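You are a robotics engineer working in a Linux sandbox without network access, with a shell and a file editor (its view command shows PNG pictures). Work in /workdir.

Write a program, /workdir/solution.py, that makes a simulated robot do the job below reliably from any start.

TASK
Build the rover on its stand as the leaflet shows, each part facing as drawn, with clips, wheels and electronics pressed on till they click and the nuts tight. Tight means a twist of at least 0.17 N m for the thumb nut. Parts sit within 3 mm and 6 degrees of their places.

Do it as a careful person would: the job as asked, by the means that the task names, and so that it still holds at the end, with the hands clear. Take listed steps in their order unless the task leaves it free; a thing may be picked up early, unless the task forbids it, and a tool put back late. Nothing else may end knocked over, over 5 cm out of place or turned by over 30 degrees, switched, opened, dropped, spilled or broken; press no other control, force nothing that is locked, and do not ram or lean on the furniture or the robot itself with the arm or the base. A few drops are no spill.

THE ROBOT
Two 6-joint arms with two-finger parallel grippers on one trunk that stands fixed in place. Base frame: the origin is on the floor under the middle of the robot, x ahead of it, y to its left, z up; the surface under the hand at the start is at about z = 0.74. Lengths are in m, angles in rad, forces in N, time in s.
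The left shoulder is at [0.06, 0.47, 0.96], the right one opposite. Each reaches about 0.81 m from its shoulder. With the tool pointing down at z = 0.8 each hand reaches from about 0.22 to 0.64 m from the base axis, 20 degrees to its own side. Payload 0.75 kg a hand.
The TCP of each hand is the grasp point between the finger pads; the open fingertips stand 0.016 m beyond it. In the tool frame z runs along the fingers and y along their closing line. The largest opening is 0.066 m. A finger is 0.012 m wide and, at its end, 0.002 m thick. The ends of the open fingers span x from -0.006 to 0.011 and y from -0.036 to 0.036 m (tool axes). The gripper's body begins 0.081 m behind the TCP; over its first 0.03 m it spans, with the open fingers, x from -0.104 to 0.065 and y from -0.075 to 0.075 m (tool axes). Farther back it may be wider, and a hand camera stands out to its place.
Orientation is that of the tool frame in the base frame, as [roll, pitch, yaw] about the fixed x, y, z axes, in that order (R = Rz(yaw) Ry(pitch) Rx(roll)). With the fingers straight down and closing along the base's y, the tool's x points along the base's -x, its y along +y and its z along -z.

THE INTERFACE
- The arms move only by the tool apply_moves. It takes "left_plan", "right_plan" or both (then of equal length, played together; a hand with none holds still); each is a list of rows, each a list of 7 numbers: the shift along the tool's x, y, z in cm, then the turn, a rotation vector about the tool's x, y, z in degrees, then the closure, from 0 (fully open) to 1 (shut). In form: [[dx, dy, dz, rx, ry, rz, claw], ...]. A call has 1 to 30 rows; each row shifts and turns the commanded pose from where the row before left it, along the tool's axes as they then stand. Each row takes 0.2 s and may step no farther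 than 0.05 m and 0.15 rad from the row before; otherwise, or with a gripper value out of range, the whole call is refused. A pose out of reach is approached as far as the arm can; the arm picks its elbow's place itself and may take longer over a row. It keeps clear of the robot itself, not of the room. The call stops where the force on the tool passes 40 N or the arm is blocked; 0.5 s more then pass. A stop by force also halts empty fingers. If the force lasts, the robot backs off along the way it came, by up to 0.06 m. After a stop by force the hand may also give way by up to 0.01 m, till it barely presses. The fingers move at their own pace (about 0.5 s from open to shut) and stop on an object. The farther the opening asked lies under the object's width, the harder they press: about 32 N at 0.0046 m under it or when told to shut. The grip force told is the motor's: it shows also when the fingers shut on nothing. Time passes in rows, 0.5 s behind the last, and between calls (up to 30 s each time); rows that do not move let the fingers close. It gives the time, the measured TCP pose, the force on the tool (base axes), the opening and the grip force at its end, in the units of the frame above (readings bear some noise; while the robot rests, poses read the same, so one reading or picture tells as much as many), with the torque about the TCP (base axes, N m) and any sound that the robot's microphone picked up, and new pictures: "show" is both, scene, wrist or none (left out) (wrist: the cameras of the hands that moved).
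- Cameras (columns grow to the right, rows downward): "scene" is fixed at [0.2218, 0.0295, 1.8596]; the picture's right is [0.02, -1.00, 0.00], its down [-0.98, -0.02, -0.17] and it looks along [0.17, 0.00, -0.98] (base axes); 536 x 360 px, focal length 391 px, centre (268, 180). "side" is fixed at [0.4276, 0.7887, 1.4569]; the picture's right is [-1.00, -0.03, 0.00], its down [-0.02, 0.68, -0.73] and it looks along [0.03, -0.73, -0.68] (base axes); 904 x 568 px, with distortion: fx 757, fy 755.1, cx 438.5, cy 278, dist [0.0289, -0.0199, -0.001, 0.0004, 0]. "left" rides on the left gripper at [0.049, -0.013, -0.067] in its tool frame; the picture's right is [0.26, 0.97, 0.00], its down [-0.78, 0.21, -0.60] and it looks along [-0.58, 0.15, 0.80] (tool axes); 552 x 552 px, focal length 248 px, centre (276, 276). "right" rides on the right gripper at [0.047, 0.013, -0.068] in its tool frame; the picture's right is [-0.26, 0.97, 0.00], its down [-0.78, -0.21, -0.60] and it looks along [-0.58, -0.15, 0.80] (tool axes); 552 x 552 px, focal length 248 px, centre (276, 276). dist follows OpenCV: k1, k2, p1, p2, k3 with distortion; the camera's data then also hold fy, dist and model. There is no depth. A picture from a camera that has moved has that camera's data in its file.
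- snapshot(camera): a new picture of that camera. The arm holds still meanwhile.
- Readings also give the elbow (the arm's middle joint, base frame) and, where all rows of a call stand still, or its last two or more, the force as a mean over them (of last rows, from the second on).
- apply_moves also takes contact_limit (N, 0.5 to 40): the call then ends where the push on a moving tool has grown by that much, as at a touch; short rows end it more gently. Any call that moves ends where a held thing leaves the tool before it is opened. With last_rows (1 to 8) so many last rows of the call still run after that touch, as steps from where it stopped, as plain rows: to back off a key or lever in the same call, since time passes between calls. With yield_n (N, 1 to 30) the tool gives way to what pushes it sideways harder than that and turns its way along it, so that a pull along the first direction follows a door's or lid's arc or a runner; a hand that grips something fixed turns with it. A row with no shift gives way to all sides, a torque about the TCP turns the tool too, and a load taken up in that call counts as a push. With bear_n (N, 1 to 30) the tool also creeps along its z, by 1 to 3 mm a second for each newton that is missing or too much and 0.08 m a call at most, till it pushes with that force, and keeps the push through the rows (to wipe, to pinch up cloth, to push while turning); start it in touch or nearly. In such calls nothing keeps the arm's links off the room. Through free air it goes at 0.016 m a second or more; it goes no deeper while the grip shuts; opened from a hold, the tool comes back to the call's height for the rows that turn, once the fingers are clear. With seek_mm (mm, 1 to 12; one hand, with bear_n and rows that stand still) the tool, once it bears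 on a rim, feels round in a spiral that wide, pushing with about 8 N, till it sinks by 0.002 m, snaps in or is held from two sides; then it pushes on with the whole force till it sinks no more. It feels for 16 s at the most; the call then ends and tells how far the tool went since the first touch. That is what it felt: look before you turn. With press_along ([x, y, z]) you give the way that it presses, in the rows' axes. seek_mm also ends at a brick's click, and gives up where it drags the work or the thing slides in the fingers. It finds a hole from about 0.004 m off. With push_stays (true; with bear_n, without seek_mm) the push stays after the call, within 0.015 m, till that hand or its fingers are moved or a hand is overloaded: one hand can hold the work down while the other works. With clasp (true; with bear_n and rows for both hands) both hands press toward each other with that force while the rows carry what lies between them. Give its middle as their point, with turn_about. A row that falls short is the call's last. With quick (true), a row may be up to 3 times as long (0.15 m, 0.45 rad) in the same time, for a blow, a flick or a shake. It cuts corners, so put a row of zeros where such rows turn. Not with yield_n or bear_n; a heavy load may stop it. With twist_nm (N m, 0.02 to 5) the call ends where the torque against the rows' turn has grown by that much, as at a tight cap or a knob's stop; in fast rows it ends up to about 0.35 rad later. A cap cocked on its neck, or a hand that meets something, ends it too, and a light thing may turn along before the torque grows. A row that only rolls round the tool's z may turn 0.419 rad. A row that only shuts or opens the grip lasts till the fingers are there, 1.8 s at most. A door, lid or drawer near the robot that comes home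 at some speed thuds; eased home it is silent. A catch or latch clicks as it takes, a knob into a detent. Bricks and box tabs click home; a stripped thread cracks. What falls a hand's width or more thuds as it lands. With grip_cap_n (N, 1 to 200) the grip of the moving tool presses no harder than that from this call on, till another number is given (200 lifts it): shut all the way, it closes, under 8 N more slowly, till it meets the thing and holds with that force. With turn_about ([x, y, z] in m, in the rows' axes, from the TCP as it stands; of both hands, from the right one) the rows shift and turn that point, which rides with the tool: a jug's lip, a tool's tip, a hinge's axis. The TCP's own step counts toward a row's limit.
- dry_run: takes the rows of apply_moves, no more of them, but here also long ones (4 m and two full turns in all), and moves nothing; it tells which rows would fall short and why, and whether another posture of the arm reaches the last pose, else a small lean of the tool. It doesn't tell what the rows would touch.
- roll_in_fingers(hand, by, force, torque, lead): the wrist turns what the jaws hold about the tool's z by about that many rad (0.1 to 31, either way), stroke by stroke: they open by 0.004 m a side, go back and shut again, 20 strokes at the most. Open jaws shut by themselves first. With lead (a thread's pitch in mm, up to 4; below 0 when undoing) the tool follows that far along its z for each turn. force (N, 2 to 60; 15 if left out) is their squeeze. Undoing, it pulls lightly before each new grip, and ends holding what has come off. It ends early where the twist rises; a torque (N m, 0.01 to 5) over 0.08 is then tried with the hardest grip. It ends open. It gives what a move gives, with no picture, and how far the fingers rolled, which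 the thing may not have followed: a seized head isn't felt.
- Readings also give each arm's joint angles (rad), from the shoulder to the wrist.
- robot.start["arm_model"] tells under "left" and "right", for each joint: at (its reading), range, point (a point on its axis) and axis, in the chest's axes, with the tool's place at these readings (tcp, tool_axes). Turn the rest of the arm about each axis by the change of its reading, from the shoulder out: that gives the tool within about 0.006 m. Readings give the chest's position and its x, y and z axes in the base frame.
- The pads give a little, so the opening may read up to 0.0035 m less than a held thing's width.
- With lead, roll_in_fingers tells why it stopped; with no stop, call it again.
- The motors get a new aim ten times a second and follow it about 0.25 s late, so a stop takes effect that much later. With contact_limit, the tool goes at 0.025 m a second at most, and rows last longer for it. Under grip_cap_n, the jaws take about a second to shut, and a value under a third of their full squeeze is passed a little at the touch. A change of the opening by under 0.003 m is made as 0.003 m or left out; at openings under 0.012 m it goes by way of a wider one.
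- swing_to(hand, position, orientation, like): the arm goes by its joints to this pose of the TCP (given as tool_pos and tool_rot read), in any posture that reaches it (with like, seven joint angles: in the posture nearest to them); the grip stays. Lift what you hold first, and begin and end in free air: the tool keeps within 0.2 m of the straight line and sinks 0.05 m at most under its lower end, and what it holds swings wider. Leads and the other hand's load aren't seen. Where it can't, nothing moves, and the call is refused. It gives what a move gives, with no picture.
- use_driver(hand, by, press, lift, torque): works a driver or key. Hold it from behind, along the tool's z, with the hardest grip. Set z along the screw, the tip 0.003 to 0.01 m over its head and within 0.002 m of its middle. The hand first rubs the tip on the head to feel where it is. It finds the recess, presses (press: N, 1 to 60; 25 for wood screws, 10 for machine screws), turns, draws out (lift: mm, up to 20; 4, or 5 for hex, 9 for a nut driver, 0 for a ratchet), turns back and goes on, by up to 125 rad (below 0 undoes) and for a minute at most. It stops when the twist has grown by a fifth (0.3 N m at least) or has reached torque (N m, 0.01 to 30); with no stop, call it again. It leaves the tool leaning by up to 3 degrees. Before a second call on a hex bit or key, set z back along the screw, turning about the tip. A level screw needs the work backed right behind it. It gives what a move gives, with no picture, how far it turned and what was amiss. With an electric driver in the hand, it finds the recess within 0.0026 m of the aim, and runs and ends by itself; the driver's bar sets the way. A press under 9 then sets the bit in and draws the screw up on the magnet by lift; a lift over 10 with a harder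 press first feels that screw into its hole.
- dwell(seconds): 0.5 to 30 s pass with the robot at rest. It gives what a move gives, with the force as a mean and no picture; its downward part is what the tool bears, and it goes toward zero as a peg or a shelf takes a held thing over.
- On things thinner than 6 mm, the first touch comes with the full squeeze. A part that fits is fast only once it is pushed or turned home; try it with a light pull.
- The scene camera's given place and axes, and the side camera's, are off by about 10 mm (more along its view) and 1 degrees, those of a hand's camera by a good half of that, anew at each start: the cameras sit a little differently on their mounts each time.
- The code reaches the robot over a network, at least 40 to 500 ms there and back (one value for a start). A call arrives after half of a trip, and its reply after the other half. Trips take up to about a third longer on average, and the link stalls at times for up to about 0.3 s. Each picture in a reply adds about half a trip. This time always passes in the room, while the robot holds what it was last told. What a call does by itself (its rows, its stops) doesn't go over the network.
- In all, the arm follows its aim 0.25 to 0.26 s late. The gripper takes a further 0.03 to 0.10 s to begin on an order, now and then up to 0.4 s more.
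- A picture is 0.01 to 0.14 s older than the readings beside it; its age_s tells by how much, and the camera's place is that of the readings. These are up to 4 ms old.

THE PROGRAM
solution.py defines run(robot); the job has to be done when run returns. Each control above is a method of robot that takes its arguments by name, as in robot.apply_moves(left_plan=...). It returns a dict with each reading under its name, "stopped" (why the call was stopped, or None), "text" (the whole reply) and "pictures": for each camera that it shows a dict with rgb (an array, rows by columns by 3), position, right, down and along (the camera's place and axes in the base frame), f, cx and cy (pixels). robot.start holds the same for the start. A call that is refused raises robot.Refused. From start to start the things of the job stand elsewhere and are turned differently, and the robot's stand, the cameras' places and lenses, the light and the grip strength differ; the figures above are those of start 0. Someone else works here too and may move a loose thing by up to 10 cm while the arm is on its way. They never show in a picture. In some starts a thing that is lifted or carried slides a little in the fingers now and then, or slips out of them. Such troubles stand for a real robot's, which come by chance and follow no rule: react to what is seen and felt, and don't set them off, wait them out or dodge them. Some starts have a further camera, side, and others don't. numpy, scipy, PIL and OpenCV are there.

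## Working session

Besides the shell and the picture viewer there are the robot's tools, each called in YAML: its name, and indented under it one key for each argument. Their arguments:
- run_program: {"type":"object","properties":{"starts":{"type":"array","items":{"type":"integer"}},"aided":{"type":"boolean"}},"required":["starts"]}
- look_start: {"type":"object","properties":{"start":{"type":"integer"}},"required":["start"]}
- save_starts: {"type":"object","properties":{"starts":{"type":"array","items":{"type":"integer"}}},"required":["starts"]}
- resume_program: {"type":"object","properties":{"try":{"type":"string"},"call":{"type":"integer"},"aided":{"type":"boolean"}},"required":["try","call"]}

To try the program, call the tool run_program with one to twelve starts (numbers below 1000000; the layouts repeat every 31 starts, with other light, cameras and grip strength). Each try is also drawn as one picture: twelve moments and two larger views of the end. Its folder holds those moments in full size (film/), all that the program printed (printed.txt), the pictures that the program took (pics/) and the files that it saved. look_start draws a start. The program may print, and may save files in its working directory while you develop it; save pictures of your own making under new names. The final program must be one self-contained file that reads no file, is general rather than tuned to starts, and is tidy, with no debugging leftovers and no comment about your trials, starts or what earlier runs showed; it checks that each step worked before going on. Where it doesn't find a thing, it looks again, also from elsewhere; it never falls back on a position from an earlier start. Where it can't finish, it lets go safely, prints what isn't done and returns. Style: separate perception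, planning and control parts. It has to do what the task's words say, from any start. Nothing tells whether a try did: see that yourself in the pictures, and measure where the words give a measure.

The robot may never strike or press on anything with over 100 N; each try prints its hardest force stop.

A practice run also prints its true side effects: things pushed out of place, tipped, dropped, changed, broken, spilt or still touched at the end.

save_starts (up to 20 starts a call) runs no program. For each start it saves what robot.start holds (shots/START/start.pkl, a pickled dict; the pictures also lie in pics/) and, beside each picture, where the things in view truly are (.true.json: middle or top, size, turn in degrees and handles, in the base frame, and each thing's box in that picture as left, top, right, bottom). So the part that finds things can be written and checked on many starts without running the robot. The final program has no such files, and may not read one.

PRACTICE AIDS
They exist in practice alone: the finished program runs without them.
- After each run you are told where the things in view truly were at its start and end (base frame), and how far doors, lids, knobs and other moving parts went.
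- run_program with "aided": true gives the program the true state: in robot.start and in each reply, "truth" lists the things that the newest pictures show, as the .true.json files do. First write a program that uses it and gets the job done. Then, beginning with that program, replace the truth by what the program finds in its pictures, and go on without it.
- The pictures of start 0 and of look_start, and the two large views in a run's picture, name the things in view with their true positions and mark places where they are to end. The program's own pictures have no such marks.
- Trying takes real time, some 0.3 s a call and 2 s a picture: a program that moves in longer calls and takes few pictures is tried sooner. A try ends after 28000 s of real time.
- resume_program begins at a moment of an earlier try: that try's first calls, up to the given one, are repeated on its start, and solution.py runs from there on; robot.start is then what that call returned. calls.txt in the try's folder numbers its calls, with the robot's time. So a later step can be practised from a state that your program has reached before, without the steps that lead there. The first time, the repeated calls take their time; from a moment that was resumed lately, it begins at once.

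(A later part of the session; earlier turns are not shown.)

```bash
cd /workdir && cat src/d_map.py src/e_finder.py
```

```text
# ======================================================================================
# Perception: the map of the table, and the arms' calibration against it
# ======================================================================================

def soften(information, covariance):
    """Information that is left when a further error is added."""
    return np.linalg.solve(np.eye(6) + information @ covariance, information)


class Calibration:
    """What parts one arm's readings from the truth: joint offsets, bending under weight and the camera's mount."""

    SPREAD = np.r_[np.array([1.2, 1.2, 1.2, 2, 2, 3.5]) * DEG, 1e-6, 0.0015, 0.003, 0.01, 0.015, 1e-6,
                   [7] * 3, [0.7 * DEG] * 3]
    LOCAL_SPREAD = np.array([1.2, 1.2, 1.5, 3, 3, 4]) / 1000

    def __init__(self, chain, mount):
        self.chain, self.first_mount = chain, mount
        self.values, self.prior = np.zeros(18), np.diag(self.SPREAD ** -2)
        self.local, self.local_doubt, self.locality = np.zeros(6), np.diag(self.LOCAL_SPREAD ** 2), np.zeros(6)

    def nearness(self, q):
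        """How much the local offsets, which come from the last pictures, still say about a posture."""
        return np.exp(-(((q - self.locality) / [0.5, 0.5, 0.5, 1.2, 1.0, 2.0]) ** 2).sum(-1, keepdims=True))

    def error(self, q, local=True):
        return self.values[:6] + self.values[6:12] * self.chain.links(q)[2] + local * self.nearness(q) * self.local

    def true(self, reading):
        return reading + self.error(reading)

    def reading(self, q):
        return q - self.error(q - self.values[:6])

    def mount(self):
        return twist(self.values[12:], FINGERTIP) @ self.first_mount

    def camera(self, reading):
        return self.chain.tool(self.true(reading)) @ self.mount()

    def slopes(self, readings, points):
        """How points that ride with the camera move and turn with each value."""
        origins, axes, torque, T = self.chain.links(readings + self.error(readings, local=False))
        joints = carried_along(points[:, None], origins, axes)
        tool_axes, tip = T[:, :3, :3].transpose(0, 2, 1), T[:, :3, :3] @ FINGERTIP + T[:, :3, 3]
        shifts = np.concatenate([tool_axes, 0 * tool_axes], -1)
        slopes = [joints, joints * torque[..., None], shifts, carried_along(points[:, None], tip[:, None], tool_axes)]
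        return T @ self.mount(), np.concatenate(slopes, 1).transpose(0, 2, 1)

    def localise(self, reading, terms):
        """Updates the local offsets by the slopes, weights and misses of one picture's sightings."""
        kept = 0.93 * self.nearness(reading)
        information = np.linalg.inv(kept ** 2 * self.local_doubt + (1 - kept ** 2) * np.diag(self.LOCAL_SPREAD ** 2))
        pull = information @ (kept * self.local)
        for slope, weights, miss in terms:
            information, pull = information + slope.T @ weights @ slope, pull + slope.T @ weights @ miss
        self.local_doubt, self.locality = np.linalg.inv(information), reading
        self.local = self.local_doubt @ pull

    def find_fingers(self, pictures):
        """Takes the camera's mount from where the open fingers show, against the background of several pictures."""
        view = copy.copy(pictures[0])
        view.levels, view.hidden = np.mean([p.levels for p in pictures], 0).astype(np.uint16), 0 * view.hidden
        fingers, fits = Thing(finger_shape(OPENING), np.eye(4)), []
        for depth in (-12, -6, 0, 6, 12):
            view.T = self.first_mount
            for _, T in match_poses(view, fingers.shape, [pose(view.T[:3, 2] * depth)], 20, level=False):
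                view.T = inv(T) @ self.first_mount
                fit = Fit([(view, fingers)], [Tie(view, 7, 0.6 * DEG)]).run(8)
                fits.append((fit.quality(fingers)[0], view.T, fit.information))
        quality, self.first_mount, information = max(fits, key=lambda entry: entry[0])
        note("fingers", round(quality, 2), self.first_mount[:3, 3])  #D
        L = lever(self.first_mount[:3, 3] - FINGERTIP)
        self.prior[12:, 12:] = soften(L.T @ information @ L, np.diag(np.repeat([0.3, 0.4 * DEG], 3) ** 2))


class WristPicture(Picture):
    """A picture from a hand's camera, with the fingers left out."""

    def __init__(self, data, calibration, reading, opening, holding):
        super().__init__(data)
        self.calibration, self.reading, self.opening, self.holding = calibration, reading, opening, holding
        self.screen()

    def place(self):
        self.T = self.calibration.camera(self.reading)

    def screen(self):
        self.place()
        tool = inv(self.calibration.mount())
        joints = self.calibration.chain.links(self.calibration.true(self.reading))[0][1:4]
        limbs = [Thing(limb_shape(), pose(a, turn_onto(EZ, b - a))) for a, b in zip(joints, joints[1:])]
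        self.hidden = self.cover([Thing(finger_root_shape(self.opening), self.T @ tool), *limbs], 10)
        if self.holding:
            self.riders = [Thing(finger_shape(self.opening, 0.7), tool)]
        else:
            self.hidden |= self.cover([Thing(finger_shape(self.opening, 0.7), self.T @ tool)], 2)


class Part(Thing):
    """A thing of a known kind. seat: where it sits on the rover; levels: poses that tell its height and lean there."""

    def __init__(self, kind, T, seat=None, levels=None):
        super().__init__(kind.shape, T)
        self.kind, self.body, self.seat, self.levels = kind, kind.body, seat, levels
        self.absences, self.fast, self.turned = 0, False, 0.0

    def middle(self):
        return apply(self.T, self.shape.centre)

    def loose(self):
        return self.kind in KIT and self.seat is None

    def solid(self):
        return Thing(self.body, self.T, self)


class Load(Part):
    """A part in a hand. Its poses are in the tool's frame; the anchor is where it was when last it moved there."""

    def __init__(self, kind, T, grip, width):
        """grip: the tool's pose in the part's frame with the pinched faces flat between the fingers."""
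        super().__init__(kind, T)
        self.anchor, self.pinch, self.across, self.width = self.T, apply(grip, PAD), grip[:3, 1], width
        self.refused = False

    def settle(self, picture, others):
        """Takes its pose from a picture in which the fingers have just shut on it where it lay."""
        tool = picture.T @ inv(picture.calibration.mount())
        centred = pose((0, -apply(self.T, self.pinch)[1], 0)) @ self.T
        results = []
        for T in (centred, spin(self.squaring(), PAD) @ centred):
            thing = Thing(self.shape, tool @ T)
            ties = [Tie(thing, (1.5, 1.5, 0.4), np.array([1, 1, 4]) * DEG, at=pose(apply(tool, PAD)))]
            results.append((Fit([(picture, thing)], ties, others).run(8, 500).quality(thing)[0], inv(tool) @ thing.T))
        quality, T = max(results, key=lambda entry: entry[0])
        note("settle", round(quality, 2), gap(self.T, T) * [1, 1, 1, 57, 57, 57], "pinch at", apply(T, self.pinch))  #D
        self.T = self.anchor = T

    def squaring(self):
        """The turn by which the fingers bring the pinched faces flat against themselves."""
        return rotvec(turn_onto(self.T[:3, :3] @ self.across, EY))

    def follow(self, picture, others):
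        """Takes its pose from a picture, allowing for a slip. Returns how well the picture bears it out."""
        tool = picture.T @ inv(picture.calibration.mount())

        def fit(T, shift, turn, reach):
            thing = Thing(self.shape, tool @ T)
            ties = [Tie(thing, shift, np.array(turn) * DEG, at=tool @ pose(PAD))]
            return Fit([(picture, thing)], ties, others).run(reach, 500).quality(thing)[0], inv(tool) @ thing.T

        firm = fit(self.anchor, 0.3, 0.4, 3)
        slipped = fit(self.anchor, (3, 0.5, 3), (1.5, 8, 1.5), 10)
        if max(firm[0], slipped[0]) < 0.4:
            tries = [pose(shift) @ spin(angle * DEG * EY, PAD) @ self.anchor
                     for angle in (-24, -12, 0, 12, 24) for shift in (0 * EZ, 5 * EZ)]
            slipped = max([slipped] + [fit(T, (4, 0.5, 4), (2, 8, 2), 12) for T in tries], key=lambda entry: entry[0])
        quality, self.T = firm
        before, after = (picture.project(apply(tool @ T, self.shape.points)) for T in (self.anchor, slipped[1]))
        moved = np.linalg.norm(after - before, axis=1)[picture.shows(before)]
        if slipped[0] > max(firm[0] + 0.04, 0.3) and (not len(moved) or moved.mean() > 1.6):
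            quality, self.T = slipped
            note("SLIP", gap(self.anchor, self.T) * [1, 1, 1, 57, 57, 57], round(firm[0], 2), round(quality, 2), moved.mean())  #D
            self.anchor = self.T
        note("load", self.kind.name, round(quality, 2), gap(self.anchor, self.T) * [1, 1, 1, 57, 57, 57], "free", gap(self.anchor, slipped[1]) * [1, 1, 1, 57, 57, 57], round(slipped[0], 2))  #D
        picture.riders.append(Thing(self.body, inv(picture.calibration.mount()) @ self.T))
        return quality


class Sighting:
    """Where one picture shows a part, relative to the camera."""

    def __init__(self, outline, part):
        picture = outline.picture
        self.calibration, self.reading, self.part = picture.calibration, picture.reading, part
        self.seen, information = outline.evidence()
        ray = inv(self.seen)[:3, 3] - part.shape.centre
        extent = np.ptp(picture.project(outline.points()), axis=0).mean() + 1
        floor = np.diag(np.repeat([0.2 + 0.001 * norm(ray), 0.2 * DEG + 0.3 / extent], 3) ** 2)
        floor[:3, :3] += np.outer(ray, ray) * (0.5 / extent) ** 2
        if part.kind.axle is not None:
            floor[3:, 3:] += 1e4 * np.outer(part.kind.axle, part.kind.axle)
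        self.information = soften(information, floor)

    def repeated_by(self, picture, within=0.15):
        return picture.calibration is self.calibration and np.abs(picture.reading - self.reading).max() < within


class World:
    """What stands where, as far as the pictures have told."""

    def __init__(self, calibrations):
        self.calibrations, self.sightings = calibrations, []
        self.parts, self.clutter, self.table = [], [Thing(trunk_shape(), np.eye(4))], np.zeros((0, 3))
        self.around_deck = []

    def of(self, kind):
        return [part for part in self.parts if part.kind is kind]

    def add(self, part):
        """Enters a part that was found. The table reaches at least that far, and a cradle under it will stay."""
        self.parts.append(part)
        self.table = np.vstack([self.table, part.middle()])
        footing = pose((*part.T[:2, 3], TABLE_Z), rot(np.arctan2(part.T[1, 0], part.T[0, 0]) * EZ))
        if part.kind.cradle and abs(part.T[2, 3] - part.kind.perches[0][2, 3]) < 2.5:
            self.clutter.append(Thing(part.kind.cradle, footing))
        if part.kind is DECK and not self.around_deck:
            self.around_deck.append(Thing(Shape([(slab(100, 130, 60, (0, 15)), "wood")], 8), footing))

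    def unsafe(self):
        """Where nothing should be put down: around the rover, and where the deck's rest may lie hidden."""
        return [Thing(rover_shadow(True), self.of(STAND)[0].T)] + self.around_deck * (not self.of(DECK_REST))

    def remove(self, part):
        self.parts.remove(part)

    def moved(self, part, T):
        """Gives a part a new pose; its earlier sightings stay with the old one."""
        ghost = copy.copy(part)
        for sighting in self.sightings:
            sighting.part = ghost if sighting.part is part else sighting.part
        part.T, part.absences = T, 0

    def obstacles(self, without=None, clutter=True):
        return [part.solid() for part in self.parts if part is not without] + self.clutter * clutter

    def register(self, picture, reach=4, parts=None, slack=1.0):
        """Sets a picture's camera by the known parts in it, and notes where it shows them. Returns their qualities."""
        parts = [part for part in (self.parts if parts is None else parts)
                 if picture.share_seen(part) > 0.15 and norm(part.middle() - picture.T[:3, 3]) < 12 * part.shape.radius + 200]
        stand_ins = [Thing(part.shape, part.T) for part in parts]
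        ties = [Tie(picture, 2 * slack, 0.4 * DEG * slack)] + [Tie(thing, slack, slack * DEG) for thing in stand_ins]
        others = [part for part in self.parts if part not in parts]
        fit = Fit([(picture, thing) for thing in stand_ins], ties, others).run(reach, 400)
        qualities = {}
        for part, outline in zip(parts, fit.outlines):
            if outline.weight.sum() > 6:
                qualities[part] = outline.quality()
                if qualities[part] > 0.4:
                    self.sightings = [s for s in self.sightings if not (s.part is part and s.repeated_by(picture))]
                    self.sightings.append(Sighting(outline, part))
                    part.absences = 0
                elif qualities[part] < 0.2 and outline.weight.sum() > 15:
                    part.absences += 1
        return qualities

    def observe(self, picture, focus, thorough):
        """Corrects the arm's pose by a picture, going mainly by one part; if thorough, also the whole map."""
        qualities = self.register(picture)
        if thorough:
            self.adjust(1)
        sightings = [sighting for sighting in self.sightings if sighting.reading is picture.reading]
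        if qualities.get(focus, 0) <= 0.4:
            sightings += [sighting for sighting in self.sightings if sighting.part is focus and sighting.repeated_by(picture, 0.25)]
        doubt = np.diag(np.repeat([0.5, 0.5 * DEG], 3) ** 2)
        picture.calibration.localise(picture.reading, [
            (-slope[:, :6], weights if part is focus else soften(weights, doubt), miss)
            for part, slope, weights, miss in self.terms(sightings, 6.0)])
        picture.place()
        note("observe", " ".join(f"{'*' * (s.part is focus)}{s.part.kind.name[:5]}:{qualities.get(s.part, 0):.2f}({s.miss[0]:.1f},{s.miss[1]:.1f},{s.miss[2]:.1f})" for s in sightings), "low", [(p.kind.name[:5], round(q, 2)) for p, q in qualities.items() if q <= 0.4], "local", picture.calibration.local * 1000)  #D
        return qualities

    def adjust(self, rounds=3):
        """Finds the calibrations and the parts' poses that agree best with all sightings."""
        parts = list(dict.fromkeys(sighting.part for sighting in self.sightings))
        first = 18 * len(self.calibrations)
        slots = {part: first + 6 * k + np.arange(6) for k, part in enumerate(parts)}
        for turn in range(rounds):
            leniency = 4.0 * 3 ** (rounds - 1 - turn)
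            information, pull = np.zeros((first + 6 * len(parts),) * 2), np.zeros(first + 6 * len(parts))
            for number, calibration in enumerate(self.calibrations):
                own = 18 * number + np.arange(18)
                information[np.ix_(own, own)] += calibration.prior
                pull[own] -= calibration.prior @ calibration.values
                sightings = [sighting for sighting in self.sightings if sighting.calibration is calibration]
                for part, slope, weights, miss in self.terms(sightings, leniency):
                    index = np.r_[own, slots[part]]
                    information[np.ix_(index, index)] += slope.T @ weights @ slope
                    pull[index] -= slope.T @ weights @ miss
            for part, index in slots.items():
                weights, miss = self.lying(part, leniency)
                information[index, index] += weights + np.repeat([30.0, 0.3], 3) ** -2
                pull[index] += weights * miss
            change = np.linalg.solve(information, pull)
            for number, calibration in enumerate(self.calibrations):
                calibration.values = calibration.values + change[18 * number:18 * number + 18]
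            for part, index in slots.items():
                part.T = twist(change[index], part.T[:3, 3]) @ part.T
                if part.kind.grounded(part.T)[2, 3] > part.T[2, 3] + 1:
                    part.T = part.kind.settled(part.T)

    @staticmethod
    def terms(sightings, leniency):
        """For each of some sightings by one arm: its part, and the slope, weights and size of its miss."""
        if not sightings:
            return
        cameras, slopes = sightings[0].calibration.slopes(np.array([s.reading for s in sightings]),
                                                          np.array([s.part.T[:3, 3] for s in sightings]))
        for sighting, camera, slope in zip(sightings, cameras, slopes):
            seen = camera @ sighting.seen
            T = sighting.part.T if sighting.part.kind.axle is None else sighting.part.kind.nearest(sighting.part.T, seen)
            axes = np.kron(np.eye(2), seen[:3, :3])
            miss, weights = gap(seen, T), axes @ sighting.information @ axes.T
            sighting.miss, sighting.chi = miss, miss @ weights @ miss  #D
            yield sighting.part, np.c_[-slope, np.eye(6)], weights / (1 + miss @ weights @ miss / leniency ** 2), miss

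    @staticmethod
    def lying(part, leniency):
        """Weights and misses of a part's height and lean, if it seems to lie flat."""
        miss = gap(part.T, part.kind.settled(part.T, part.levels))
        weights = np.array([0, 0, 0.3 ** -2, (0.2 * DEG) ** -2, (0.2 * DEG) ** -2, 0])
        if part.kind not in (STAND, LEAFLET):
            weights = weights / (1 + weights @ miss ** 2 / (1.5 * leniency) ** 2) ** 2
        return weights, miss


# ======================================================================================
# Perception: finding things
# ======================================================================================

def placed(T, x, y, yaw):
    return pose((x, y, 0), rot(yaw * EZ)) @ T


def find_fixture(pictures, kind, xs, ys, yaws, others=()):
    """A large, upright thing at its likeliest place around the points of a grid, or None."""
    results, lying = [(0.1, None)], (kind.rests + kind.perches)[0]
    for picture in pictures:
        found = []
        for x, y in itertools.product(xs, ys):
            poses = [placed(lying, x, y, yaw * DEG) for yaw in yaws]
            found += match_poses(picture, kind.shape, poses, 0.6 * (xs[1] - xs[0]), others)[:1]
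        for _, T in sorted(found, key=lambda entry: -entry[0])[:5]:
            part = Part(kind, T)
            fit = Fit([(picture, part)], [Tie(part, (15, 15, 3), (DEG, DEG, 0.1))], others).run(6, 300)
            quality, length = fit.quality(part)
            results.append((quality * length / (length + 30), part))
    note("fixture", kind.name, np.sort([entry[0] for entry in results])[::-1][:4])  #D
    return max(results, key=lambda entry: entry[0])[1]


def find_leaflet(pictures):
    return find_fixture(pictures, LEAFLET, (580, 700, 820), range(-240, 241, 120), range(-28, 29, 4))


def find_stand(pictures, others):
    return find_fixture(pictures, STAND, (380, 480, 580), range(-200, 201, 100), range(-120, -59, 6), others)


def blobs(picture, mask, height, least, most):
    """Places over the table of the patches of a mask whose area, in square mm, lies in a range."""
    _, _, stats, middles = cv2.connectedComponentsWithStats(mask.astype(np.uint8))
    spots = picture.on_level(middles[1:], TABLE_Z + height)
    rays = spots - picture.T[:3, 3]
    depth = rays @ picture.T[:3, 2]
    area = stats[1:, 4] * (depth / picture.f) ** 2 * depth / np.linalg.norm(rays, axis=1)
    return spots[(area > least) & (area < most) & (np.abs(spots[:, 0] - 520) < 340) & (np.abs(spots[:, 1]) < 720)]


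def follow_up(picture, part, reach, others):
    """Finds a known part in a picture whose camera is only roughly known, and moves the camera to suit."""
    poses = [spin(yaw * DEG * EZ, part.middle()) @ part.T for yaw in range(-9, 10, 3)]
    poses = [pose(unit(part.middle() - picture.T[:3, 3]) * depth) @ T for T in poses for depth in (-14, 0, 14)]
    first, results = picture.T, [(0.0, picture.T)]
    for _, T in match_poses(picture, part.shape, poses, reach, level=False)[:3]:
        picture.T = part.T @ inv(T) @ first
        fit = Fit([(picture, part)], [Tie(picture, 15, 4 * DEG)], others).run(10, 400)
        results.append((fit.quality(part)[0], picture.T))
    quality, picture.T = max(results, key=lambda entry: entry[0])
    return quality


def spoked_side(wheel, pictures):
    """Above 0 if the pictures show the wheel's dark cut-outs on its +x side and none on the other one."""
    a, votes = np.arange(48) * np.pi / 24, 0.0
    for picture, side in itertools.product(pictures, SIDES):
        ring = apply(wheel.T, along("x", 15.8 * np.cos(a), 15.8 * np.sin(a), 12.8 * side))
        to_eye, uv = picture.T[:3, 3] - ring.mean(0), picture.project(ring)
        facing = side * wheel.T[:3, 0] @ unit(to_eye)
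        if facing > 0.2 and picture.shows(uv).all():
            colours = picture.sample(uv[None])[0]
            yellow = colours[:, :2].mean(1) - colours[:, 2]
            ripple = abs(yellow @ np.exp(6j * a)) / (np.abs(yellow).sum() + 0.1)
            votes += side * facing / norm(to_eye) * (ripple - 0.12)
    note("spoked side", round(votes * 1000, 2))  #D
    return votes


class Finder:
    """Finds loose parts in a set of wrist pictures: patches of colour suggest places, models confirm them."""

    def __init__(self, world, pictures):
        self.world, self.pictures = world, pictures
        self.masks = {picture: self.classify(picture) for picture in pictures}

    @staticmethod
    def classify(picture):
        """A bit for each material that a pixel may show. Metal: all that stands out; hole: small, enclosed dark spots."""
        colours = picture.levels / picture.SCALE
        likely = likeness(colours, picture.glare) > 0.35
        level = np.clip(colours.min(-1) * 128, 0, 255).astype(np.uint8)
        around = cv2.medianBlur(level, 25).astype(np.float32)
        odd = (np.abs(level - around) > 0.11 * around + 2).astype(np.uint8)
        likely[..., MATERIAL["metal"]] = cv2.morphologyEx(odd, cv2.MORPH_CLOSE, np.ones((5, 5), np.uint8))
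        grey, rims = colours.mean(-1), []
        for a in np.arange(12) * np.pi / 6:
            spoke = cv2.line(np.zeros((13, 13), np.uint8), (6, 6), (round(6 + 6 * np.cos(a)), round(6 + 6 * np.sin(a))), 1)
            rims.append(cv2.dilate(grey, spoke))
        rim = np.min(rims, axis=0)
        likely[..., MATERIAL["hole"]] = (grey < 0.8 * rim) & (rim > 0.7)
        return (likely @ (1 << np.arange(len(MATERIALS)))).astype(np.uint16)

    def unexplained(self, picture, material):
        parts = [part for part in self.world.parts if material == "wood" or part.kind not in HOLDERS + [STAND]]
        free = (picture.hidden | picture.cover(parts, 2)) == 0
        return free & (self.masks[picture] >> MATERIAL[material] & 1 > 0)

    def seeds(self, kind):
        """Places where several pictures show a patch that could be of this kind, the likeliest first."""
        seeds = []
        for material, least, most, height in kind.clues:
            spots = np.vstack([blobs(picture, self.unexplained(picture, material), height, least, most)
                               for picture in self.pictures])
            radius, worth = (7, 2) if material == "hole" else (8 + 0.4 * kind.shape.radius, 1)
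            while len(spots):
                near = np.linalg.norm(spots[:, None] - spots, axis=-1) < radius
                group = near[near.sum(1).argmax()]
                seeds.append((1 + worth * (int(group.sum()) - 1), np.median(spots[group], axis=0)))
                spots = spots[~group]
        return sorted(seeds, key=lambda seed: -seed[0])

    def best_views(self, part, count):
        """The pictures that show a part largest and least hidden."""
        worth = []
        for picture in self.pictures:
            seen, eye = picture.share_seen(part), picture.T[:3, 3]
            if seen > 0.3:
                points = apply(part.T, part.shape.points[::len(part.shape.points) // 12])
                hits = cast([other for other in self.world.parts if other is not part], eye, unit(points - eye))[0]
                seen *= (hits > np.linalg.norm(points - eye, axis=1)).mean()
                worth.append((seen ** 2 / norm(part.middle() - eye), picture))
        worth.sort(key=lambda entry: -entry[0])
        return [picture for value, picture in worth[:count] if value > 0.25 * worth[0][0]]

    def examine(self, kind, spot):
        """The quality and the part that best explain a place."""
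        views = self.best_views(Part(kind, placed(kind.stances()[0], *spot[:2], 0)), 5)
        poses = [placed(T, *spot[:2], 0) for T in kind.stances()]
        guesses = []
        for picture in views[:2]:
            ranked = match_poses(picture, kind.shape, poses, 8 + 0.22 * kind.shape.radius, self.world.parts)
            for _, T in distinct(kind, ranked, 4):
                part = Part(kind, T)
                fit = Fit([(view, part) for view in views[:3]], [self.tie(part)], self.world.parts)
                fit.run(12 if kind is DECK else 5, 130)
                guesses.append((self.rating(fit, part), part.T))
        results = [(0.0, None)]
        for _, T in distinct(kind, sorted(guesses, key=lambda entry: -entry[0]), 3):
            part = Part(kind, T)
            fit = Fit([(view, part) for view in views], [self.tie(part)], self.world.parts).run(3, 400)
            results.append((self.rating(fit, part), part))
        note("examine", kind.name, spot, len(views), np.array([r[0] for r in results[1:]]))  #D
        quality, part = max(results, key=lambda entry: entry[0])
        if part and kind is WHEEL and spoked_side(part, self.best_views(part, 8)) < 0:
            part.T = part.T @ spin(np.pi * EZ)
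        return quality, part

    @staticmethod
    def tie(part):
        if part.kind is DECK:
            return Tie(part, (5, 5, 6), (5 * DEG, 5 * DEG, 0.1))
        return Tie(part, (4, 4, 2 if part.kind is SPACER else 0.7), (0.7 * DEG, 0.7 * DEG, 0.15))

    @staticmethod
    def rating(fit, part):
        quality, length = fit.quality(part)
        return quality * length / (length + 40)

    def find(self, kind, count):
        """Adds up to so many parts of a kind to the map."""
        found, seeds = [], self.seeds(kind)
        for support, spot in seeds[:count + (2 if kind in HOLDERS else int(300 / (kind.shape.radius ** 0.5 * 5)))]:
            sure = [entry for entry in found if entry[0] > 0.5]
            if len(sure) >= count and (kind not in (BATTERY, BOARD) or support < 0.5 * sure[0][1]):
                break
            if any(norm((part.middle() - spot)[:2]) < 0.8 * kind.shape.radius for _, _, part in found):
                continue
            quality, part = self.examine(kind, spot)
            if quality > 0.4:
                found.append((quality, support, part))
        added = []
        for quality, _, part in sorted(found, key=lambda entry: -entry[0]):
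            if len(added) < count and Room(self.world.obstacles(clutter=False)).around(part.solid()) > -3:
                note("found", kind.name, round(quality, 2), part.middle())  #D
                added.append(part)
                self.world.add(part)
        return added

    def tighten(self, parts=None, reach=4):
        """Lets all pictures correct the map and the calibrations."""
        self.world.sightings = [s for s in self.world.sightings if not any(s.reading is p.reading for p in self.pictures)]
        for picture in self.pictures:
            picture.place()
            self.world.register(picture, reach, parts, reach / 3)
        self.world.adjust()
        for picture in self.pictures:
            picture.place()


def distinct(kind, ranked, count):
    """The first few ranked poses that differ from each other."""
    chosen = []
    for score, T in ranked:
        misses = [gap(kind.nearest(T, other), other) for _, other in chosen]
        if all(norm(miss[:3]) > 4 or norm(miss[3:]) > 25 * DEG for miss in misses):
            chosen.append((score, T))
        if len(chosen) == count:
            break
    return chosen
```

```bash
cd /workdir && cat dev/head.py dev/t_meas.py dev/t_full.py res.py tmp/lg.sh; cat tmp/d5.py; cat dev/lib.py
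```

```text
import pickle as _pickle, os as _os, time as _time, sys as _sys, traceback as _tb
np.set_printoptions(precision=2,suppress=True,linewidth=220)
_LOG=[None];_CALLS=[0];_T0=_time.process_time();_SIM=[0]
def note(*a):
    s=f'[{_CALLS[0]} {_SIM[0]:.0f}s cpu{_time.process_time()-_T0:.0f}] '+' '.join(str(x) for x in a)
    if _LOG[0]: _LOG[0].write(s+'\n');_LOG[0].flush()
    else: print(s)
_MOVES=[]
def note_move(arm,q,way): _MOVES.append((_CALLS[0],arm.hand,q,way,arm.reading,arm.command,arm.force,arm.trim.copy()))
class Recorder:
    def __init__(s,robot):
        s.robot=robot;s.start=robot.start;s.Refused=robot.Refused;s.f=open('tape.pkl','wb');s.dump('start',{},robot.start)
    def dump(s,name,k,r):
        r=dict(r)
        if name!='start' and r.get('pictures'): r['pictures']={c:{a:(cv2.imencode('.png',b)[1] if a=='rgb' else b) for a,b in p.items()} for c,p in r['pictures'].items()}
        _pickle.dump((_CALLS[0],name,k,r),s.f);s.f.flush()
    def __getattr__(s,name):
        def call(**k):
            _CALLS[0]+=1
            r=getattr(s.robot,name)(**k);_SIM[0]=r.get('time_s',_SIM[0]);s.dump(name,k,r);return r
        return call
def read_tape(path):
    out=[]
    with open(path,'rb') as f:
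        while True:
            try: out.append(_pickle.load(f))
            except (EOFError,_pickle.UnpicklingError): return out
def unpack(r):
    r=dict(r)
    if r.get('pictures'): r['pictures']={c:{a:(cv2.imdecode(b,1) if a=='rgb' and b.ndim<3 else b) for a,b in p.items()} for c,p in r['pictures'].items()}
    return r
class Replay:
    class Refused(Exception): pass
    class End(BaseException): pass
    def __init__(s,path,at=None):
        s.tape=read_tape(path+'/tape.pkl');s.start=s.tape[0][3];s.k=0
        if at is not None: s.k=[t[0] for t in s.tape].index(at)
    def __getattr__(s,name):
        def call(**k):
            s.k+=1
            if s.k>=len(s.tape): raise s.End()
            n,nm,kk,r=s.tape[s.k];_CALLS[0]=n;_SIM[0]=r.get('time_s',_SIM[0])
            assert nm==name,(n,nm,name)
            return unpack(r)
        return call
class _P(_pickle.Pickler):
    def persistent_id(s,o):
        if isinstance(o,(Recorder,Replay)): return ('robot',)
        if isinstance(o,Kind): return ('kind',o.name)
        if isinstance(o,type) and globals().get(o.__name__) is o and o.__module__==Kind.__module__: return ('class',o.__name__)
        if isinstance(o,Shape):
            for k in globals().values():
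                if isinstance(k,Kind):
                    if k.shape is o: return ('shape',k.name)
                    if k.body is o: return ('body',k.name)
    def reducer_override(s,o):
        if type(o).__module__==Kind.__module__ and not isinstance(o,type) and hasattr(o,'__dict__') and globals().get(type(o).__name__) is type(o):
            import copyreg
            return copyreg._reconstructor,(type(o),object,None),o.__dict__
        return NotImplemented
def save_state(o,path):
    with open(path,'wb') as f: _P(f).dump((_CALLS[0],o))
def load_state(path,robot=None):
    kinds={k.name:k for k in globals().values() if isinstance(k,Kind)}
    class U(_pickle.Unpickler):
        def persistent_load(s,p):
            return robot if p[0]=='robot' else globals()[p[1]] if p[0]=='class' else kinds[p[1]] if p[0]=='kind' else getattr(kinds[p[1]],p[0])
    n,o=U(open(path,'rb')).load();_CALLS[0]=n;return o
def note_look(st,arm,picture,focus):
    if not _LOG[0]: return
    _os.makedirs('looks',exist_ok=True)
    things=[Part(p.kind,p.T) for p in st.world.parts if picture.share_seen(p)>0.1 and norm(p.middle()-picture.T[:3,3])<350]
    if arm.held: things.append(Part(arm.held.kind,picture.T@inv(arm.calibration.mount())@arm.held.T))
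    save_state((picture.T,picture.f,picture.centre,arm.hand,picture.opening,arm.calibration.mount(),things,arm.held is not None),f'looks/{_CALLS[0]}.pkl')
def checkpoint(st):
    if _LOG[0]: save_state(st,f'state{_CALLS[0]}.pkl');note('checkpoint',sum(st.filled(s) for s in st.seats))
def revive(path,robot):
    st=load_state(path,robot);st.__class__=Builder;old=getattr(st,'seats',[]);st.seats=[x for step in assembly_steps() for x in step]
    st.__dict__.setdefault('clearings',collections.Counter());st.__dict__.setdefault('searches',0);st.world.__dict__.setdefault('around_deck',[]);st.prepared=True;st.retired=False
    for p in st.world.parts+[s.part for s in st.world.sightings]:
        p.__dict__.setdefault('levels',None);p.__dict__.setdefault('absences',0);p.__dict__.setdefault('turned',0);p.__dict__.setdefault('fast',p.seat is not None)
        if p.seat is not None and p.seat not in st.seats: p.seat=min([x for x in st.seats if x.kind is p.kind],key=lambda x:norm((x.T-p.seat.T)[:3,3]))
    for a in st.arms:
        c=a.calibration
        for k,v in dict(aim=a.reading,bias=np.zeros(3),sounds='').items(): a.__dict__.setdefault(k,v)
        if not hasattr(a,'told'): a.restart(a.command,True)
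        if a.bias.ndim==1: a.bias=np.eye(4)
        if not hasattr(c,'local'): c.local,c.local_doubt,c.locality=np.zeros(6),np.diag(c.LOCAL_SPREAD**2),np.zeros(6)
    return st
def measure(st,kinds=None):
    ch=st.world.of(CHASSIS)[0];pics=[]
    for arm in st.arms:
        side=np.sign(arm.chain.shoulder[1])
        for d,t in (((0,0,-1),(0,50*side,0)),((0.5,-0.6*side,-0.7),(0,40*side,0)),((0.9,0,-0.6),(0,50*side,0))):
            p=st.view(arm,ch.middle()+t,150,unit(d))
            if p: st.world.observe(p,ch,True);note_look(st,arm,p,ch);pics.append(p)
    for part in st.world.parts:
        if part.seat is None or (kinds and part.kind not in kinds): continue
        host=st.world.of(part.seat.host)[0];nom=part.kind.nearest(host.T@part.seat.T,part.T)
        res=[]
        for yaw in (-6,0,6):
            t=Part(part.kind,spin(yaw*DEG*EZ,part.middle())@nom)
            f=Fit([(p,t) for p in pics],[Tie(t,3,5*DEG)],[o for o in st.world.parts if o is not part]).run(8,400)
            res.append((f.quality(t)[0],t.T))
        q,T=max(res,key=lambda e:e[0])
        note('MEASURE',part.kind.name,part.seat.T[:3,3],round(q,2),gap(inv(host.T)@nom,inv(host.T)@part.kind.nearest(T,nom))*[1,1,1,57,57,57])
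def run(robot):
    _LOG[0]=open('log.txt','w');robot=Recorder(robot)
    st=Builder(robot)
    try:
        st.work()
        if st.world.of(CHASSIS) and st.world.of(CHASSIS)[0].seat and not st.holder():
            measure(st)
            for a in st.arms: st.go(a,a.home)
    except Exception: note(_tb.format_exc());print('FAILED')
#!/usr/bin/env python3
# res.py RUN:CALL:SEATS[:code] ... : dev build that resumes from saved states (picked by sim time); SEATS = slice or list
import sys,glob,os,re
cases=[]
for a in sys.argv[1:]:
    run,call,seats,*code=a.split(':',3);d=glob.glob('/workdir/runs/%03d_*'%int(run.split('_')[0])+(run.split('_')[1] if '_' in run else ''))[0]
    t=[float(l.split()[1]) for l in open(d+'/calls.txt') if l.split() and l.split()[0]==call][0]
    seats=[int(x) for x in seats.split(',')] if ',' in seats else list(range(int(seats)))
    cases.append((t,f'{d}/state{call}.pkl',seats,code[0] if code else 'pass'));print(os.path.basename(d),call,t)
open('/workdir/tmp/tail.py','w').write(f'''
def run(robot):
    _LOG[0]=open('log.txt','w');robot=Recorder(robot)
    t,path,seats,code=min({cases!r},key=lambda c:abs(c[0]-robot.start['time_s']))
    try:
        st=revive(path,robot);exec(code,globals(),dict(st=st))
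        for k in seats:
            if not st.filled(st.seats[k]) and not st.fill(st.seats[k]): break
        else: exec(code.partition('#after ')[2],globals(),dict(st=st))
    except Exception: note(_tb.format_exc());print('FAILED')
''')
os.system('cd /workdir && ./build.sh dev/t_meas.py tmp/tail.py')
#!/bin/bash
# lg.sh RUN[:S] [from] [to] : the log without perception chatter
r=${1%%:*}; s='*'; [[ $1 == *:* ]] && s=${1##*:}
f=$(ls -d /workdir/runs/$(printf %03d $((10#$r)))_start$s|head -1)/log.txt
grep -avE "\] (observe|load|opening|examine|found|stand view|fingers|spoked)" $f | awk -v a=${2:-0} -v b=${3:-99999} '{n=substr($1,2)+0; if($1!~/^\[[0-9]/ || (n>=a&&n<=b)) print}' | sed -E 's/ [0-9]+s cpu[0-9]+\]/]/; s/  +/ /g' | cut -c1-220
exec(open('/workdir/dev/lib.py').read())
import re
for run in sorted(glob.glob('runs/040_start*'))+glob.glob('runs/039_start*'):
    log=open(run+'/log.txt',errors='ignore').read().split('\n');tape=None
    for i,l in enumerate(log):
        if 'at squeeze' in l:
            c=int(l[1:].split()[0]);seated=[x for x in log[:i] if '] seated' in x][-1];c0=int(seated[1:].split()[0])
            adv=[x.split('] ')[1].split()[0]+' '+re.findall(r'\] \[ ?([-\d.]+) ?\]',x)[0] for x in log[:i] if ('] advance' in x or '] probe' in x) and int(x[1:].split()[0])>=c0-1]
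            tape=tape or {t[0]:t for t in read_tape(run+'/tape.pkl')};out=[]
            for k in (c0+3,c-5,c-3):
                f=f'{run}/looks/{k}.pkl'
                if not os.path.exists(f): continue
                T,ff,cen,hand,op,mount,things,held=load_state(f);p=Picture(list(unpack(tape[k][3])['pictures'].values())[0]);p.T=T
                p.hidden=p.cover([Thing(finger_shape(op,0.7),T@inv(mount)),Thing(finger_root_shape(op),T@inv(mount))],3)
                ch=[t for t in things if t.kind is CHASSIS][0];tip=apply(T@inv(mount),PAD)
                w=min([t for t in things if t.kind is WHEEL],key=lambda t:norm(t.T[:3,3]-tip));side=np.sign((inv(ch.T)@w.T)[0,3])
                home=ch.T@pose((67.3*side,49.6,11),rot((side-1)*np.pi/2*EZ));res=[]
                for d in range(0,16,3):
                    t=Part(WHEEL,home@pose(d*EX));q=Fit([(p,t)],[Tie(t,2,2*DEG)],[x for x in things if x is not w]).run(4,400).quality(t)[0];res.append((q,gap(np.eye(4),inv(home)@WHEEL.nearest(t.T,home))*[1,1,1,57,57,57]))
                q,g=max(res,key=lambda e:e[0]);out.append(f'q{q:.2f} {g[0]:.1f} z{g[2]:.1f} r{g[4]:.1f}')
            print(run[-2:],c,adv,out)
import sys,pickle,json,os,time,glob
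sys.path[:0]=['/workdir/tmp']
for f in sorted(glob.glob('/workdir/src/*.py')): exec(compile(open(f).read(),f,'exec'))
exec(compile(open('/workdir/dev/head.py').read(),'head','exec'))
from mont import mont
from lst2 import things as truth
np.set_printoptions(precision=2,suppress=True,linewidth=200)
def overlay(p,outs,sc=2,size=None,pad=25,label=''):
    uv=np.vstack([p.project(o.points()) for o in outs]+[np.zeros((0,2))])
    if not len(uv): uv=np.array([[200,200],[300,300.]])
    c=(uv.min(0)+uv.max(0))/2;half=np.ptp(uv,axis=0).max()/2+pad
    if size: sc=size/(2*half)
    M=np.array([[sc,0,-(c[0]-half)*sc],[0,sc,-(c[1]-half)*sc]])
    im=cv2.warpAffine(p.rgb[...,::-1].copy(),M,(int(2*half*sc+.5),)*2,flags=cv2.INTER_CUBIC)
    for o in outs:
        if not len(o.index):continue
        t=o.misses(0.9)[1]
        for q,tt in zip(p.project(o.points())@M[:,:2].T+M[:,2],t):
            cv2.circle(im,tuple((q*16).astype(int)),10,(0,255,0) if tt>0.3 else (0,0,255),-1,cv2.LINE_AA,4)
    cv2.putText(im,'%s %s'%(label,' '.join('%.2f'%o.quality() for o in outs[:4])),(5,20),0,0.6,(0,255,255),2)
    return im
def start(s): return pickle.load(open(f'/workdir/shots/{s}/start.pkl','rb'))
```

```bash
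cd /workdir && cat src/f_planning.py | sed -n 1,149p; grep -n "^def \|^class \|    def " src/c_vision.py src/a_geometry.py
```

```text
# ======================================================================================
# Planning: room around the hand, routes and viewpoints
# ======================================================================================

FAR = 30.0


def clearance(a, b):
    """The least distance between two things (below 0 if they overlap), or FAR if it is more."""
    to_a = inv(a.T) @ b.T
    spheres = a.shape.distances(apply(to_a, b.shape.centres)) - b.shape.radii
    near_a, near_b = (spheres < FAR).any(1), (spheres < FAR).any(0)
    if not near_a.any():
        return FAR
    least = FAR
    for shape, chosen, points in ((a.shape, near_a, apply(to_a, b.shape.probes)),
                                  (b.shape, near_b, apply(inv(to_a), a.shape.probes))):
        centres, radii = shape.centres[chosen], shape.radii[chosen, None]
        low, high = np.maximum((centres - radii).min(0), shape.low), np.minimum((centres + radii).max(0), shape.high)
        points = points[((points > low - least) & (points < high + least)).all(1)]
        if len(points):
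            least = min(least, float(shape.distances(points, chosen).min()))
    return least


class Room:
    """Tells how much room moving things have among obstacles."""

    def __init__(self, obstacles):
        self.obstacles = obstacles
        corners = [apply(thing.T, thing.shape.corners) for thing in obstacles]
        self.low, self.high = np.array([c.min(0) for c in corners]), np.array([c.max(0) for c in corners])

    def around(self, thing, enough=-np.inf):
        """The least distance to an obstacle; the search ends early once it is under enough."""
        corners = apply(thing.T, thing.shape.corners)
        apart = np.maximum(self.low - corners.max(0), corners.min(0) - self.high).max(1)
        least = FAR
        for number in np.argsort(apart):
            if apart[number] >= least or least < enough:
                break
            least = min(least, clearance(thing, self.obstacles[number]))
        return least

    def within(self, thing, distance):
        """The obstacles that are nearer than a distance, and how near."""
        corners = apply(thing.T, thing.shape.corners)
        apart = np.maximum(self.low - corners.max(0), corners.min(0) - self.high).max(1)
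        pairs = [(self.obstacles[k], clearance(thing, self.obstacles[k])) for k in np.flatnonzero(apart < distance)]
        return [(obstacle, room) for obstacle, room in pairs if room < distance]


def height_over_table(thing):
    return float((thing.shape.corners @ thing.T[2, :3]).min() + thing.T[2, 3] - TABLE_Z)


def straight(chain, T, shift, step=8.0):
    """Postures that move the tool from a pose along a line, as nearly as the joints allow."""
    shares = np.linspace(0, 1, max(2, int(np.ceil(norm(shift) / step)) + 1))
    poses = np.repeat(T[None], len(shares), 0)
    poses[:, :3, 3] += shares[:, None] * shift
    q = chain.solve(poses)
    q[:, [3, 5]] = np.unwrap(q[:, [3, 5]], axis=0)
    return np.clip(q, chain.LOW + 1e-6, chain.HIGH - 1e-6)


def sweep(start, end, step=20.0):
    """Postures on the way from one to another, about a step apart at the hand."""
    length = np.abs(end - start) @ [600, 600, 500, 150, 250, 110]
    return start + (end - start) * np.linspace(0, 1, int(length / step) + 2)[:, None]


class Router:
    """Finds free ways for a hand and what it holds. Bodies are things placed in the tool's frame."""

    RISES = (0, 45, 90, 150, 230)

    def __init__(self, chain, bodies, room):
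        self.chain, self.bodies, self.room = chain, bodies, room

    def margin(self, postures, enough):
        least = FAR
        for T in self.chain.tool(np.array(postures)):
            for body in self.bodies:
                moved = Thing(body.shape, T @ body.T)
                least = min(least, height_over_table(moved), self.room.around(moved, enough))
            if least < enough:
                break
        return least

    def headroom(self, T, shift):
        """The least room around the bodies as they shift from a pose and then rise."""
        way = [shift / 2] + [shift + rise * EZ for rise in range(0, 100, 12)]
        return min(self.room.around(Thing(body.shape, pose(step) @ T @ body.T)) for step in way for body in self.bodies)

    def sidestep(self, T):
        """The shift that takes the bodies out from under what would keep them from rising."""
        shifts = [length * rot(k * 30 * DEG * EZ) @ EX + 3 * EZ for length in (12, 24, 40, 60) for k in range(12)]
        return max(shifts, key=lambda shift: min(self.headroom(T, shift), 7) - norm(shift) / 25)

    def exits(self, q, safe):
        """Ways up from a posture that come no nearer to anything than is safe, or than it is already."""
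        T, needed, ways = self.chain.tool(q), min(self.margin([q], -5) - 1.5, safe), []
        for rise in self.RISES:
            way = np.vstack([q, straight(self.chain, T, rise * EZ, 15)[1:]]) if rise else q[None]
            if rise and (np.abs(np.diff(way, axis=0)).max() > 0.6 or self.margin(way[len(ways[-1]):], needed) < needed):
                break
            ways.append(way)
        return ways

    def route(self, start, end):
        """Legs from one posture to another, or None."""
        for (safe, wanted), folded in itertools.product(((5, 22), (5, 9), (0, 9), (-3, 4)), (False, True)):
            pairs = itertools.product(self.exits(start, safe), self.exits(end, safe))
            for up, down in sorted(pairs, key=lambda pair: len(pair[0]) + len(pair[1])):
                stops = [up[-1], down[-1]]
                if folded:
                    stops[1:1] = [np.r_[q[0], -0.55, 1.9, q[3:]] for q in stops]
                if self.margin(stops, wanted) < wanted:
                    continue
                if all(self.margin(sweep(a, b), wanted) >= wanted for a, b in zip(stops, stops[1:])):
                    return [leg for leg in [up, *zip(stops, stops[1:]), down[::-1]] if len(leg) > 1]
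        return None


def search_pattern(way, span):
    """Offsets across a direction at which to feel for a seat, in widening rings, and turns for a part with a wide span."""
    R, turn = turn_onto(EZ, way), 1.6 / span if span > 40 else 0.0
    offsets = [R @ [radius * np.cos(a), radius * np.sin(a), 0] for radius, count in ((0, 1), (0.9, 6), (1.8, 9))
               for a in np.arange(count) * 2 * np.pi / count]
    centred = [(offsets[0], share * turn) for share in ((0, 0, 1, -1) if turn else (0, 0))]
    return centred + list(zip(offsets[1:], itertools.cycle((0, turn / 2, -turn / 2))))


def viewpoints(chain, mount, target, distance, direction, near, roll=None):
    """Postures, the best first, in which the camera has a point in the clear part of its picture."""
    aim = mount[:3, :3] @ unit([0, -0.38, 1])
    leans = [rot(lean * DEG * np.array([np.cos(a), np.sin(a), 0])) for lean in (0, 10, 20, 30, 42, 55)
             for a in np.arange(12 if lean else 1) * np.pi / 6]
    rolls = turns(2, np.arange(18) * np.pi / 9) @ turn_onto(aim, EZ)
    R = (turn_onto(EZ, direction) @ np.array(leans)[:, None] @ rolls).reshape(-1, 3, 3)
    poses = np.repeat(np.eye(4)[None], len(R), 0)
    poses[:, :3, :3], poses[:, :3, 3] = R, target - R @ (aim * distance + mount[:3, 3])
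    q = chain.solve(poses)
    cost = chain.strain(q) + 2.5 * np.arccos(np.clip(R @ aim @ unit(direction), -1, 1))
    cost += 0.1 * np.abs(q - near).sum(1) if roll is None else 0.6 * np.abs(q[:, 5] - roll)
    return [q[k] for k in np.argsort(cost) if np.isfinite(cost[k])]
src/c_vision.py:14:def ramp(value, low, high):
src/c_vision.py:18:def likeness(colours, glare):
src/c_vision.py:41:class Frame:
src/c_vision.py:44:    def __init__(self, T):
src/c_vision.py:48:class Picture(Frame):
src/c_vision.py:53:    def __init__(self, data):
src/c_vision.py:70:    def table_colour(self, smooth):
src/c_vision.py:82:    def project(self, points):
src/c_vision.py:86:    def rays(self, uv):
src/c_vision.py:90:    def on_level(self, uv, z):
src/c_vision.py:94:    def shows(self, uv, margin=2):
src/c_vision.py:99:    def sample(self, uv):
src/c_vision.py:103:    def cover(self, things, margin):
src/c_vision.py:114:    def share_seen(self, thing):
src/c_vision.py:120:class Thing(Frame):
src/c_vision.py:123:    def __init__(self, shape, T, part=None):
src/c_vision.py:128:def cast(things, origin, rays):
src/c_vision.py:146:class Outline:
src/c_vision.py:149:    def __init__(self, picture, thing, others=(), most=900):
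src/c_vision.py:181:    def points(self):
src/c_vision.py:184:    def search(self, reach):
src/c_vision.py:207:    def agreement(self, plus, minus):
src/c_vision.py:222:    def misses(self, spread):
src/c_vision.py:229:    def pull(self):
src/c_vision.py:235:    def quality(self):
src/c_vision.py:239:    def evidence(self):
src/c_vision.py:249:class Tie:
src/c_vision.py:252:    def __init__(self, frame, shift, turn, to=None, at=None):
src/c_vision.py:261:class Fit:
src/c_vision.py:264:    def __init__(self, sights, ties, others=()):
src/c_vision.py:271:    def run(self, reach=6, most=900):
src/c_vision.py:282:    def rows(self, outline, spread):
src/c_vision.py:292:    def tie_rows(self, tie):
src/c_vision.py:299:    def step(self, spread):
src/c_vision.py:306:    def quality(self, thing):
src/c_vision.py:313:class Matcher:
src/c_vision.py:316:    def __init__(self, picture, middle, half, slack=1.2):
src/c_vision.py:332:    def best_shift(self, outline, reach):
src/c_vision.py:355:def match_poses(picture, shape, poses, reach, others=(), level=True):
src/a_geometry.py:26:def norm(v):
src/a_geometry.py:30:def unit(v):
src/a_geometry.py:35:def rot(vector):
src/a_geometry.py:40:def rotvec(matrix):
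src/a_geometry.py:44:def angle_between(a, b):
src/a_geometry.py:48:def turn_onto(a, b):
src/a_geometry.py:56:def pose(position=(0, 0, 0), rotation=np.eye(3)):
src/a_geometry.py:62:def spin(vector, about=(0, 0, 0)):
src/a_geometry.py:68:def inv(T):
src/a_geometry.py:72:def apply(T, points):
src/a_geometry.py:76:def orthonormal(R):
src/a_geometry.py:81:def twist(step, about):
src/a_geometry.py:86:def carried_along(points, origins, axes):
src/a_geometry.py:91:def lever(offset):
src/a_geometry.py:98:def gap(A, B):
src/a_geometry.py:103:def blend(A, B, share):
src/a_geometry.py:107:def wrap(angle):
src/a_geometry.py:111:def along(axis, u, v, w):
src/a_geometry.py:118:def box(x, y, z):
src/a_geometry.py:122:def lathe(profile, at=(0, 0), axis="z", sides=16):
src/a_geometry.py:130:def rod(radius, span, at=(0, 0), axis="z", sides=16):
src/a_geometry.py:134:def slab(half_x, half_y, radius, z):
src/a_geometry.py:142:class Solid:
src/a_geometry.py:145:    def __init__(self, corners, material):
src/a_geometry.py:160:class Shape:
src/a_geometry.py:163:    def __init__(self, pieces, spacing=2.0):
src/a_geometry.py:191:    def distances(self, points, chosen=None):
src/a_geometry.py:197:    def cast(self, origin, rays):
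```

```bash
cd /workdir && for d in runs/040_start*; do echo "== $d: $(grep -a TROUBLE $d/log.txt | sed -E 's/ [0-9]+s cpu[0-9]+\]/]/; s/TROUBLE //' | cut -c1-70 | tr '\n' ';' | cut -c1-700)"; done
```

```text
== runs/040_start31: [391] the wheel is not in its seat;[395] there was no way to put the wheel aside;[399] there was no way to put the wheel aside;[403] there was no way to put the wheel aside;[407] there was no way to put the wheel aside;[459] the wheel is not in its seat;[467] no wheel could be brought to its seat;[471] no wheel could be brought to its seat;[475] no wheel could be brought to its seat;
== runs/040_start32: [471] the spacer has shifted in the fingers;[623] the spacer has shifted in the fingers;[1698] the beacon does not go home in its seat;
== runs/040_start33: [425] the wheel does not go home in its seat;[513] no hand can press the wheel on;[513] no hand can press the wheel on;[513] no hand can press the wheel on;[513] no hand can press the wheel on;[513] no hand can press the wheel on;[513] no hand can press the wheel on;[513] no hand can press the wheel on;[513] no hand can press the wheel on;
== runs/040_start38: [97] there was no way to put the clip aside;
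== runs/040_start44: [258] the clip is not where it was;[1097] the board is not properly between the fingers;[1103] no board could be brought to its seat;[1106] no board could be brought to its seat;[1109] no board could be brought to its seat;[1112] no board could be brought to its seat;[1115] no board could be brought to its seat;[1118] no board could be brought to its seat;[1121] no board could be brought to its seat;[1124] no board could be brought to its seat;
== runs/040_start48: [495] the spacer sits askew;
== runs/040_start55: [409] the spacer sits askew;[437] no spacer could be brought to its seat;[1303] the thumb nut is not where it was;
== runs/040_start56: [131] the motor is not where it was;[593] the arm was stopped;
== runs/040_start58: 
== runs/040_start59: [394] the spacer has shifted in the fingers;[1268] the sensor is not properly between the fingers;[1314] the sensor is not properly between the fingers;[1331] the sensor is not properly between the fingers;[1348] the sensor is not properly between the fingers;[1365] the sensor is not properly between the fingers;[1382] the sensor is not properly between the fingers;[1399] the sensor is not properly between the fingers;[1416] the sensor is not properly between the fingers;[1433] the sensor is not properly between the fingers;
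== runs/040_start60: [73] the clip is not properly between the fingers;
== runs/040_start61: [10] the stand is not where it seemed to be;[99] the arm was stopped;[107] the upper deck is not where it was;[126] the clip is not where it was;[333] the clip is not where it was;[468] no clip could be brought to its seat;[562] no clip could be brought to its seat;[656] no clip could be brought to its seat;[750] no clip could be brought to its seat;[844] no clip could be brought to its seat;[938] no clip could be brought to its seat;[1032] no clip could be brought to its seat;[1126] no clip could be brought to its seat;[1220] no clip could be brought to its seat;
```

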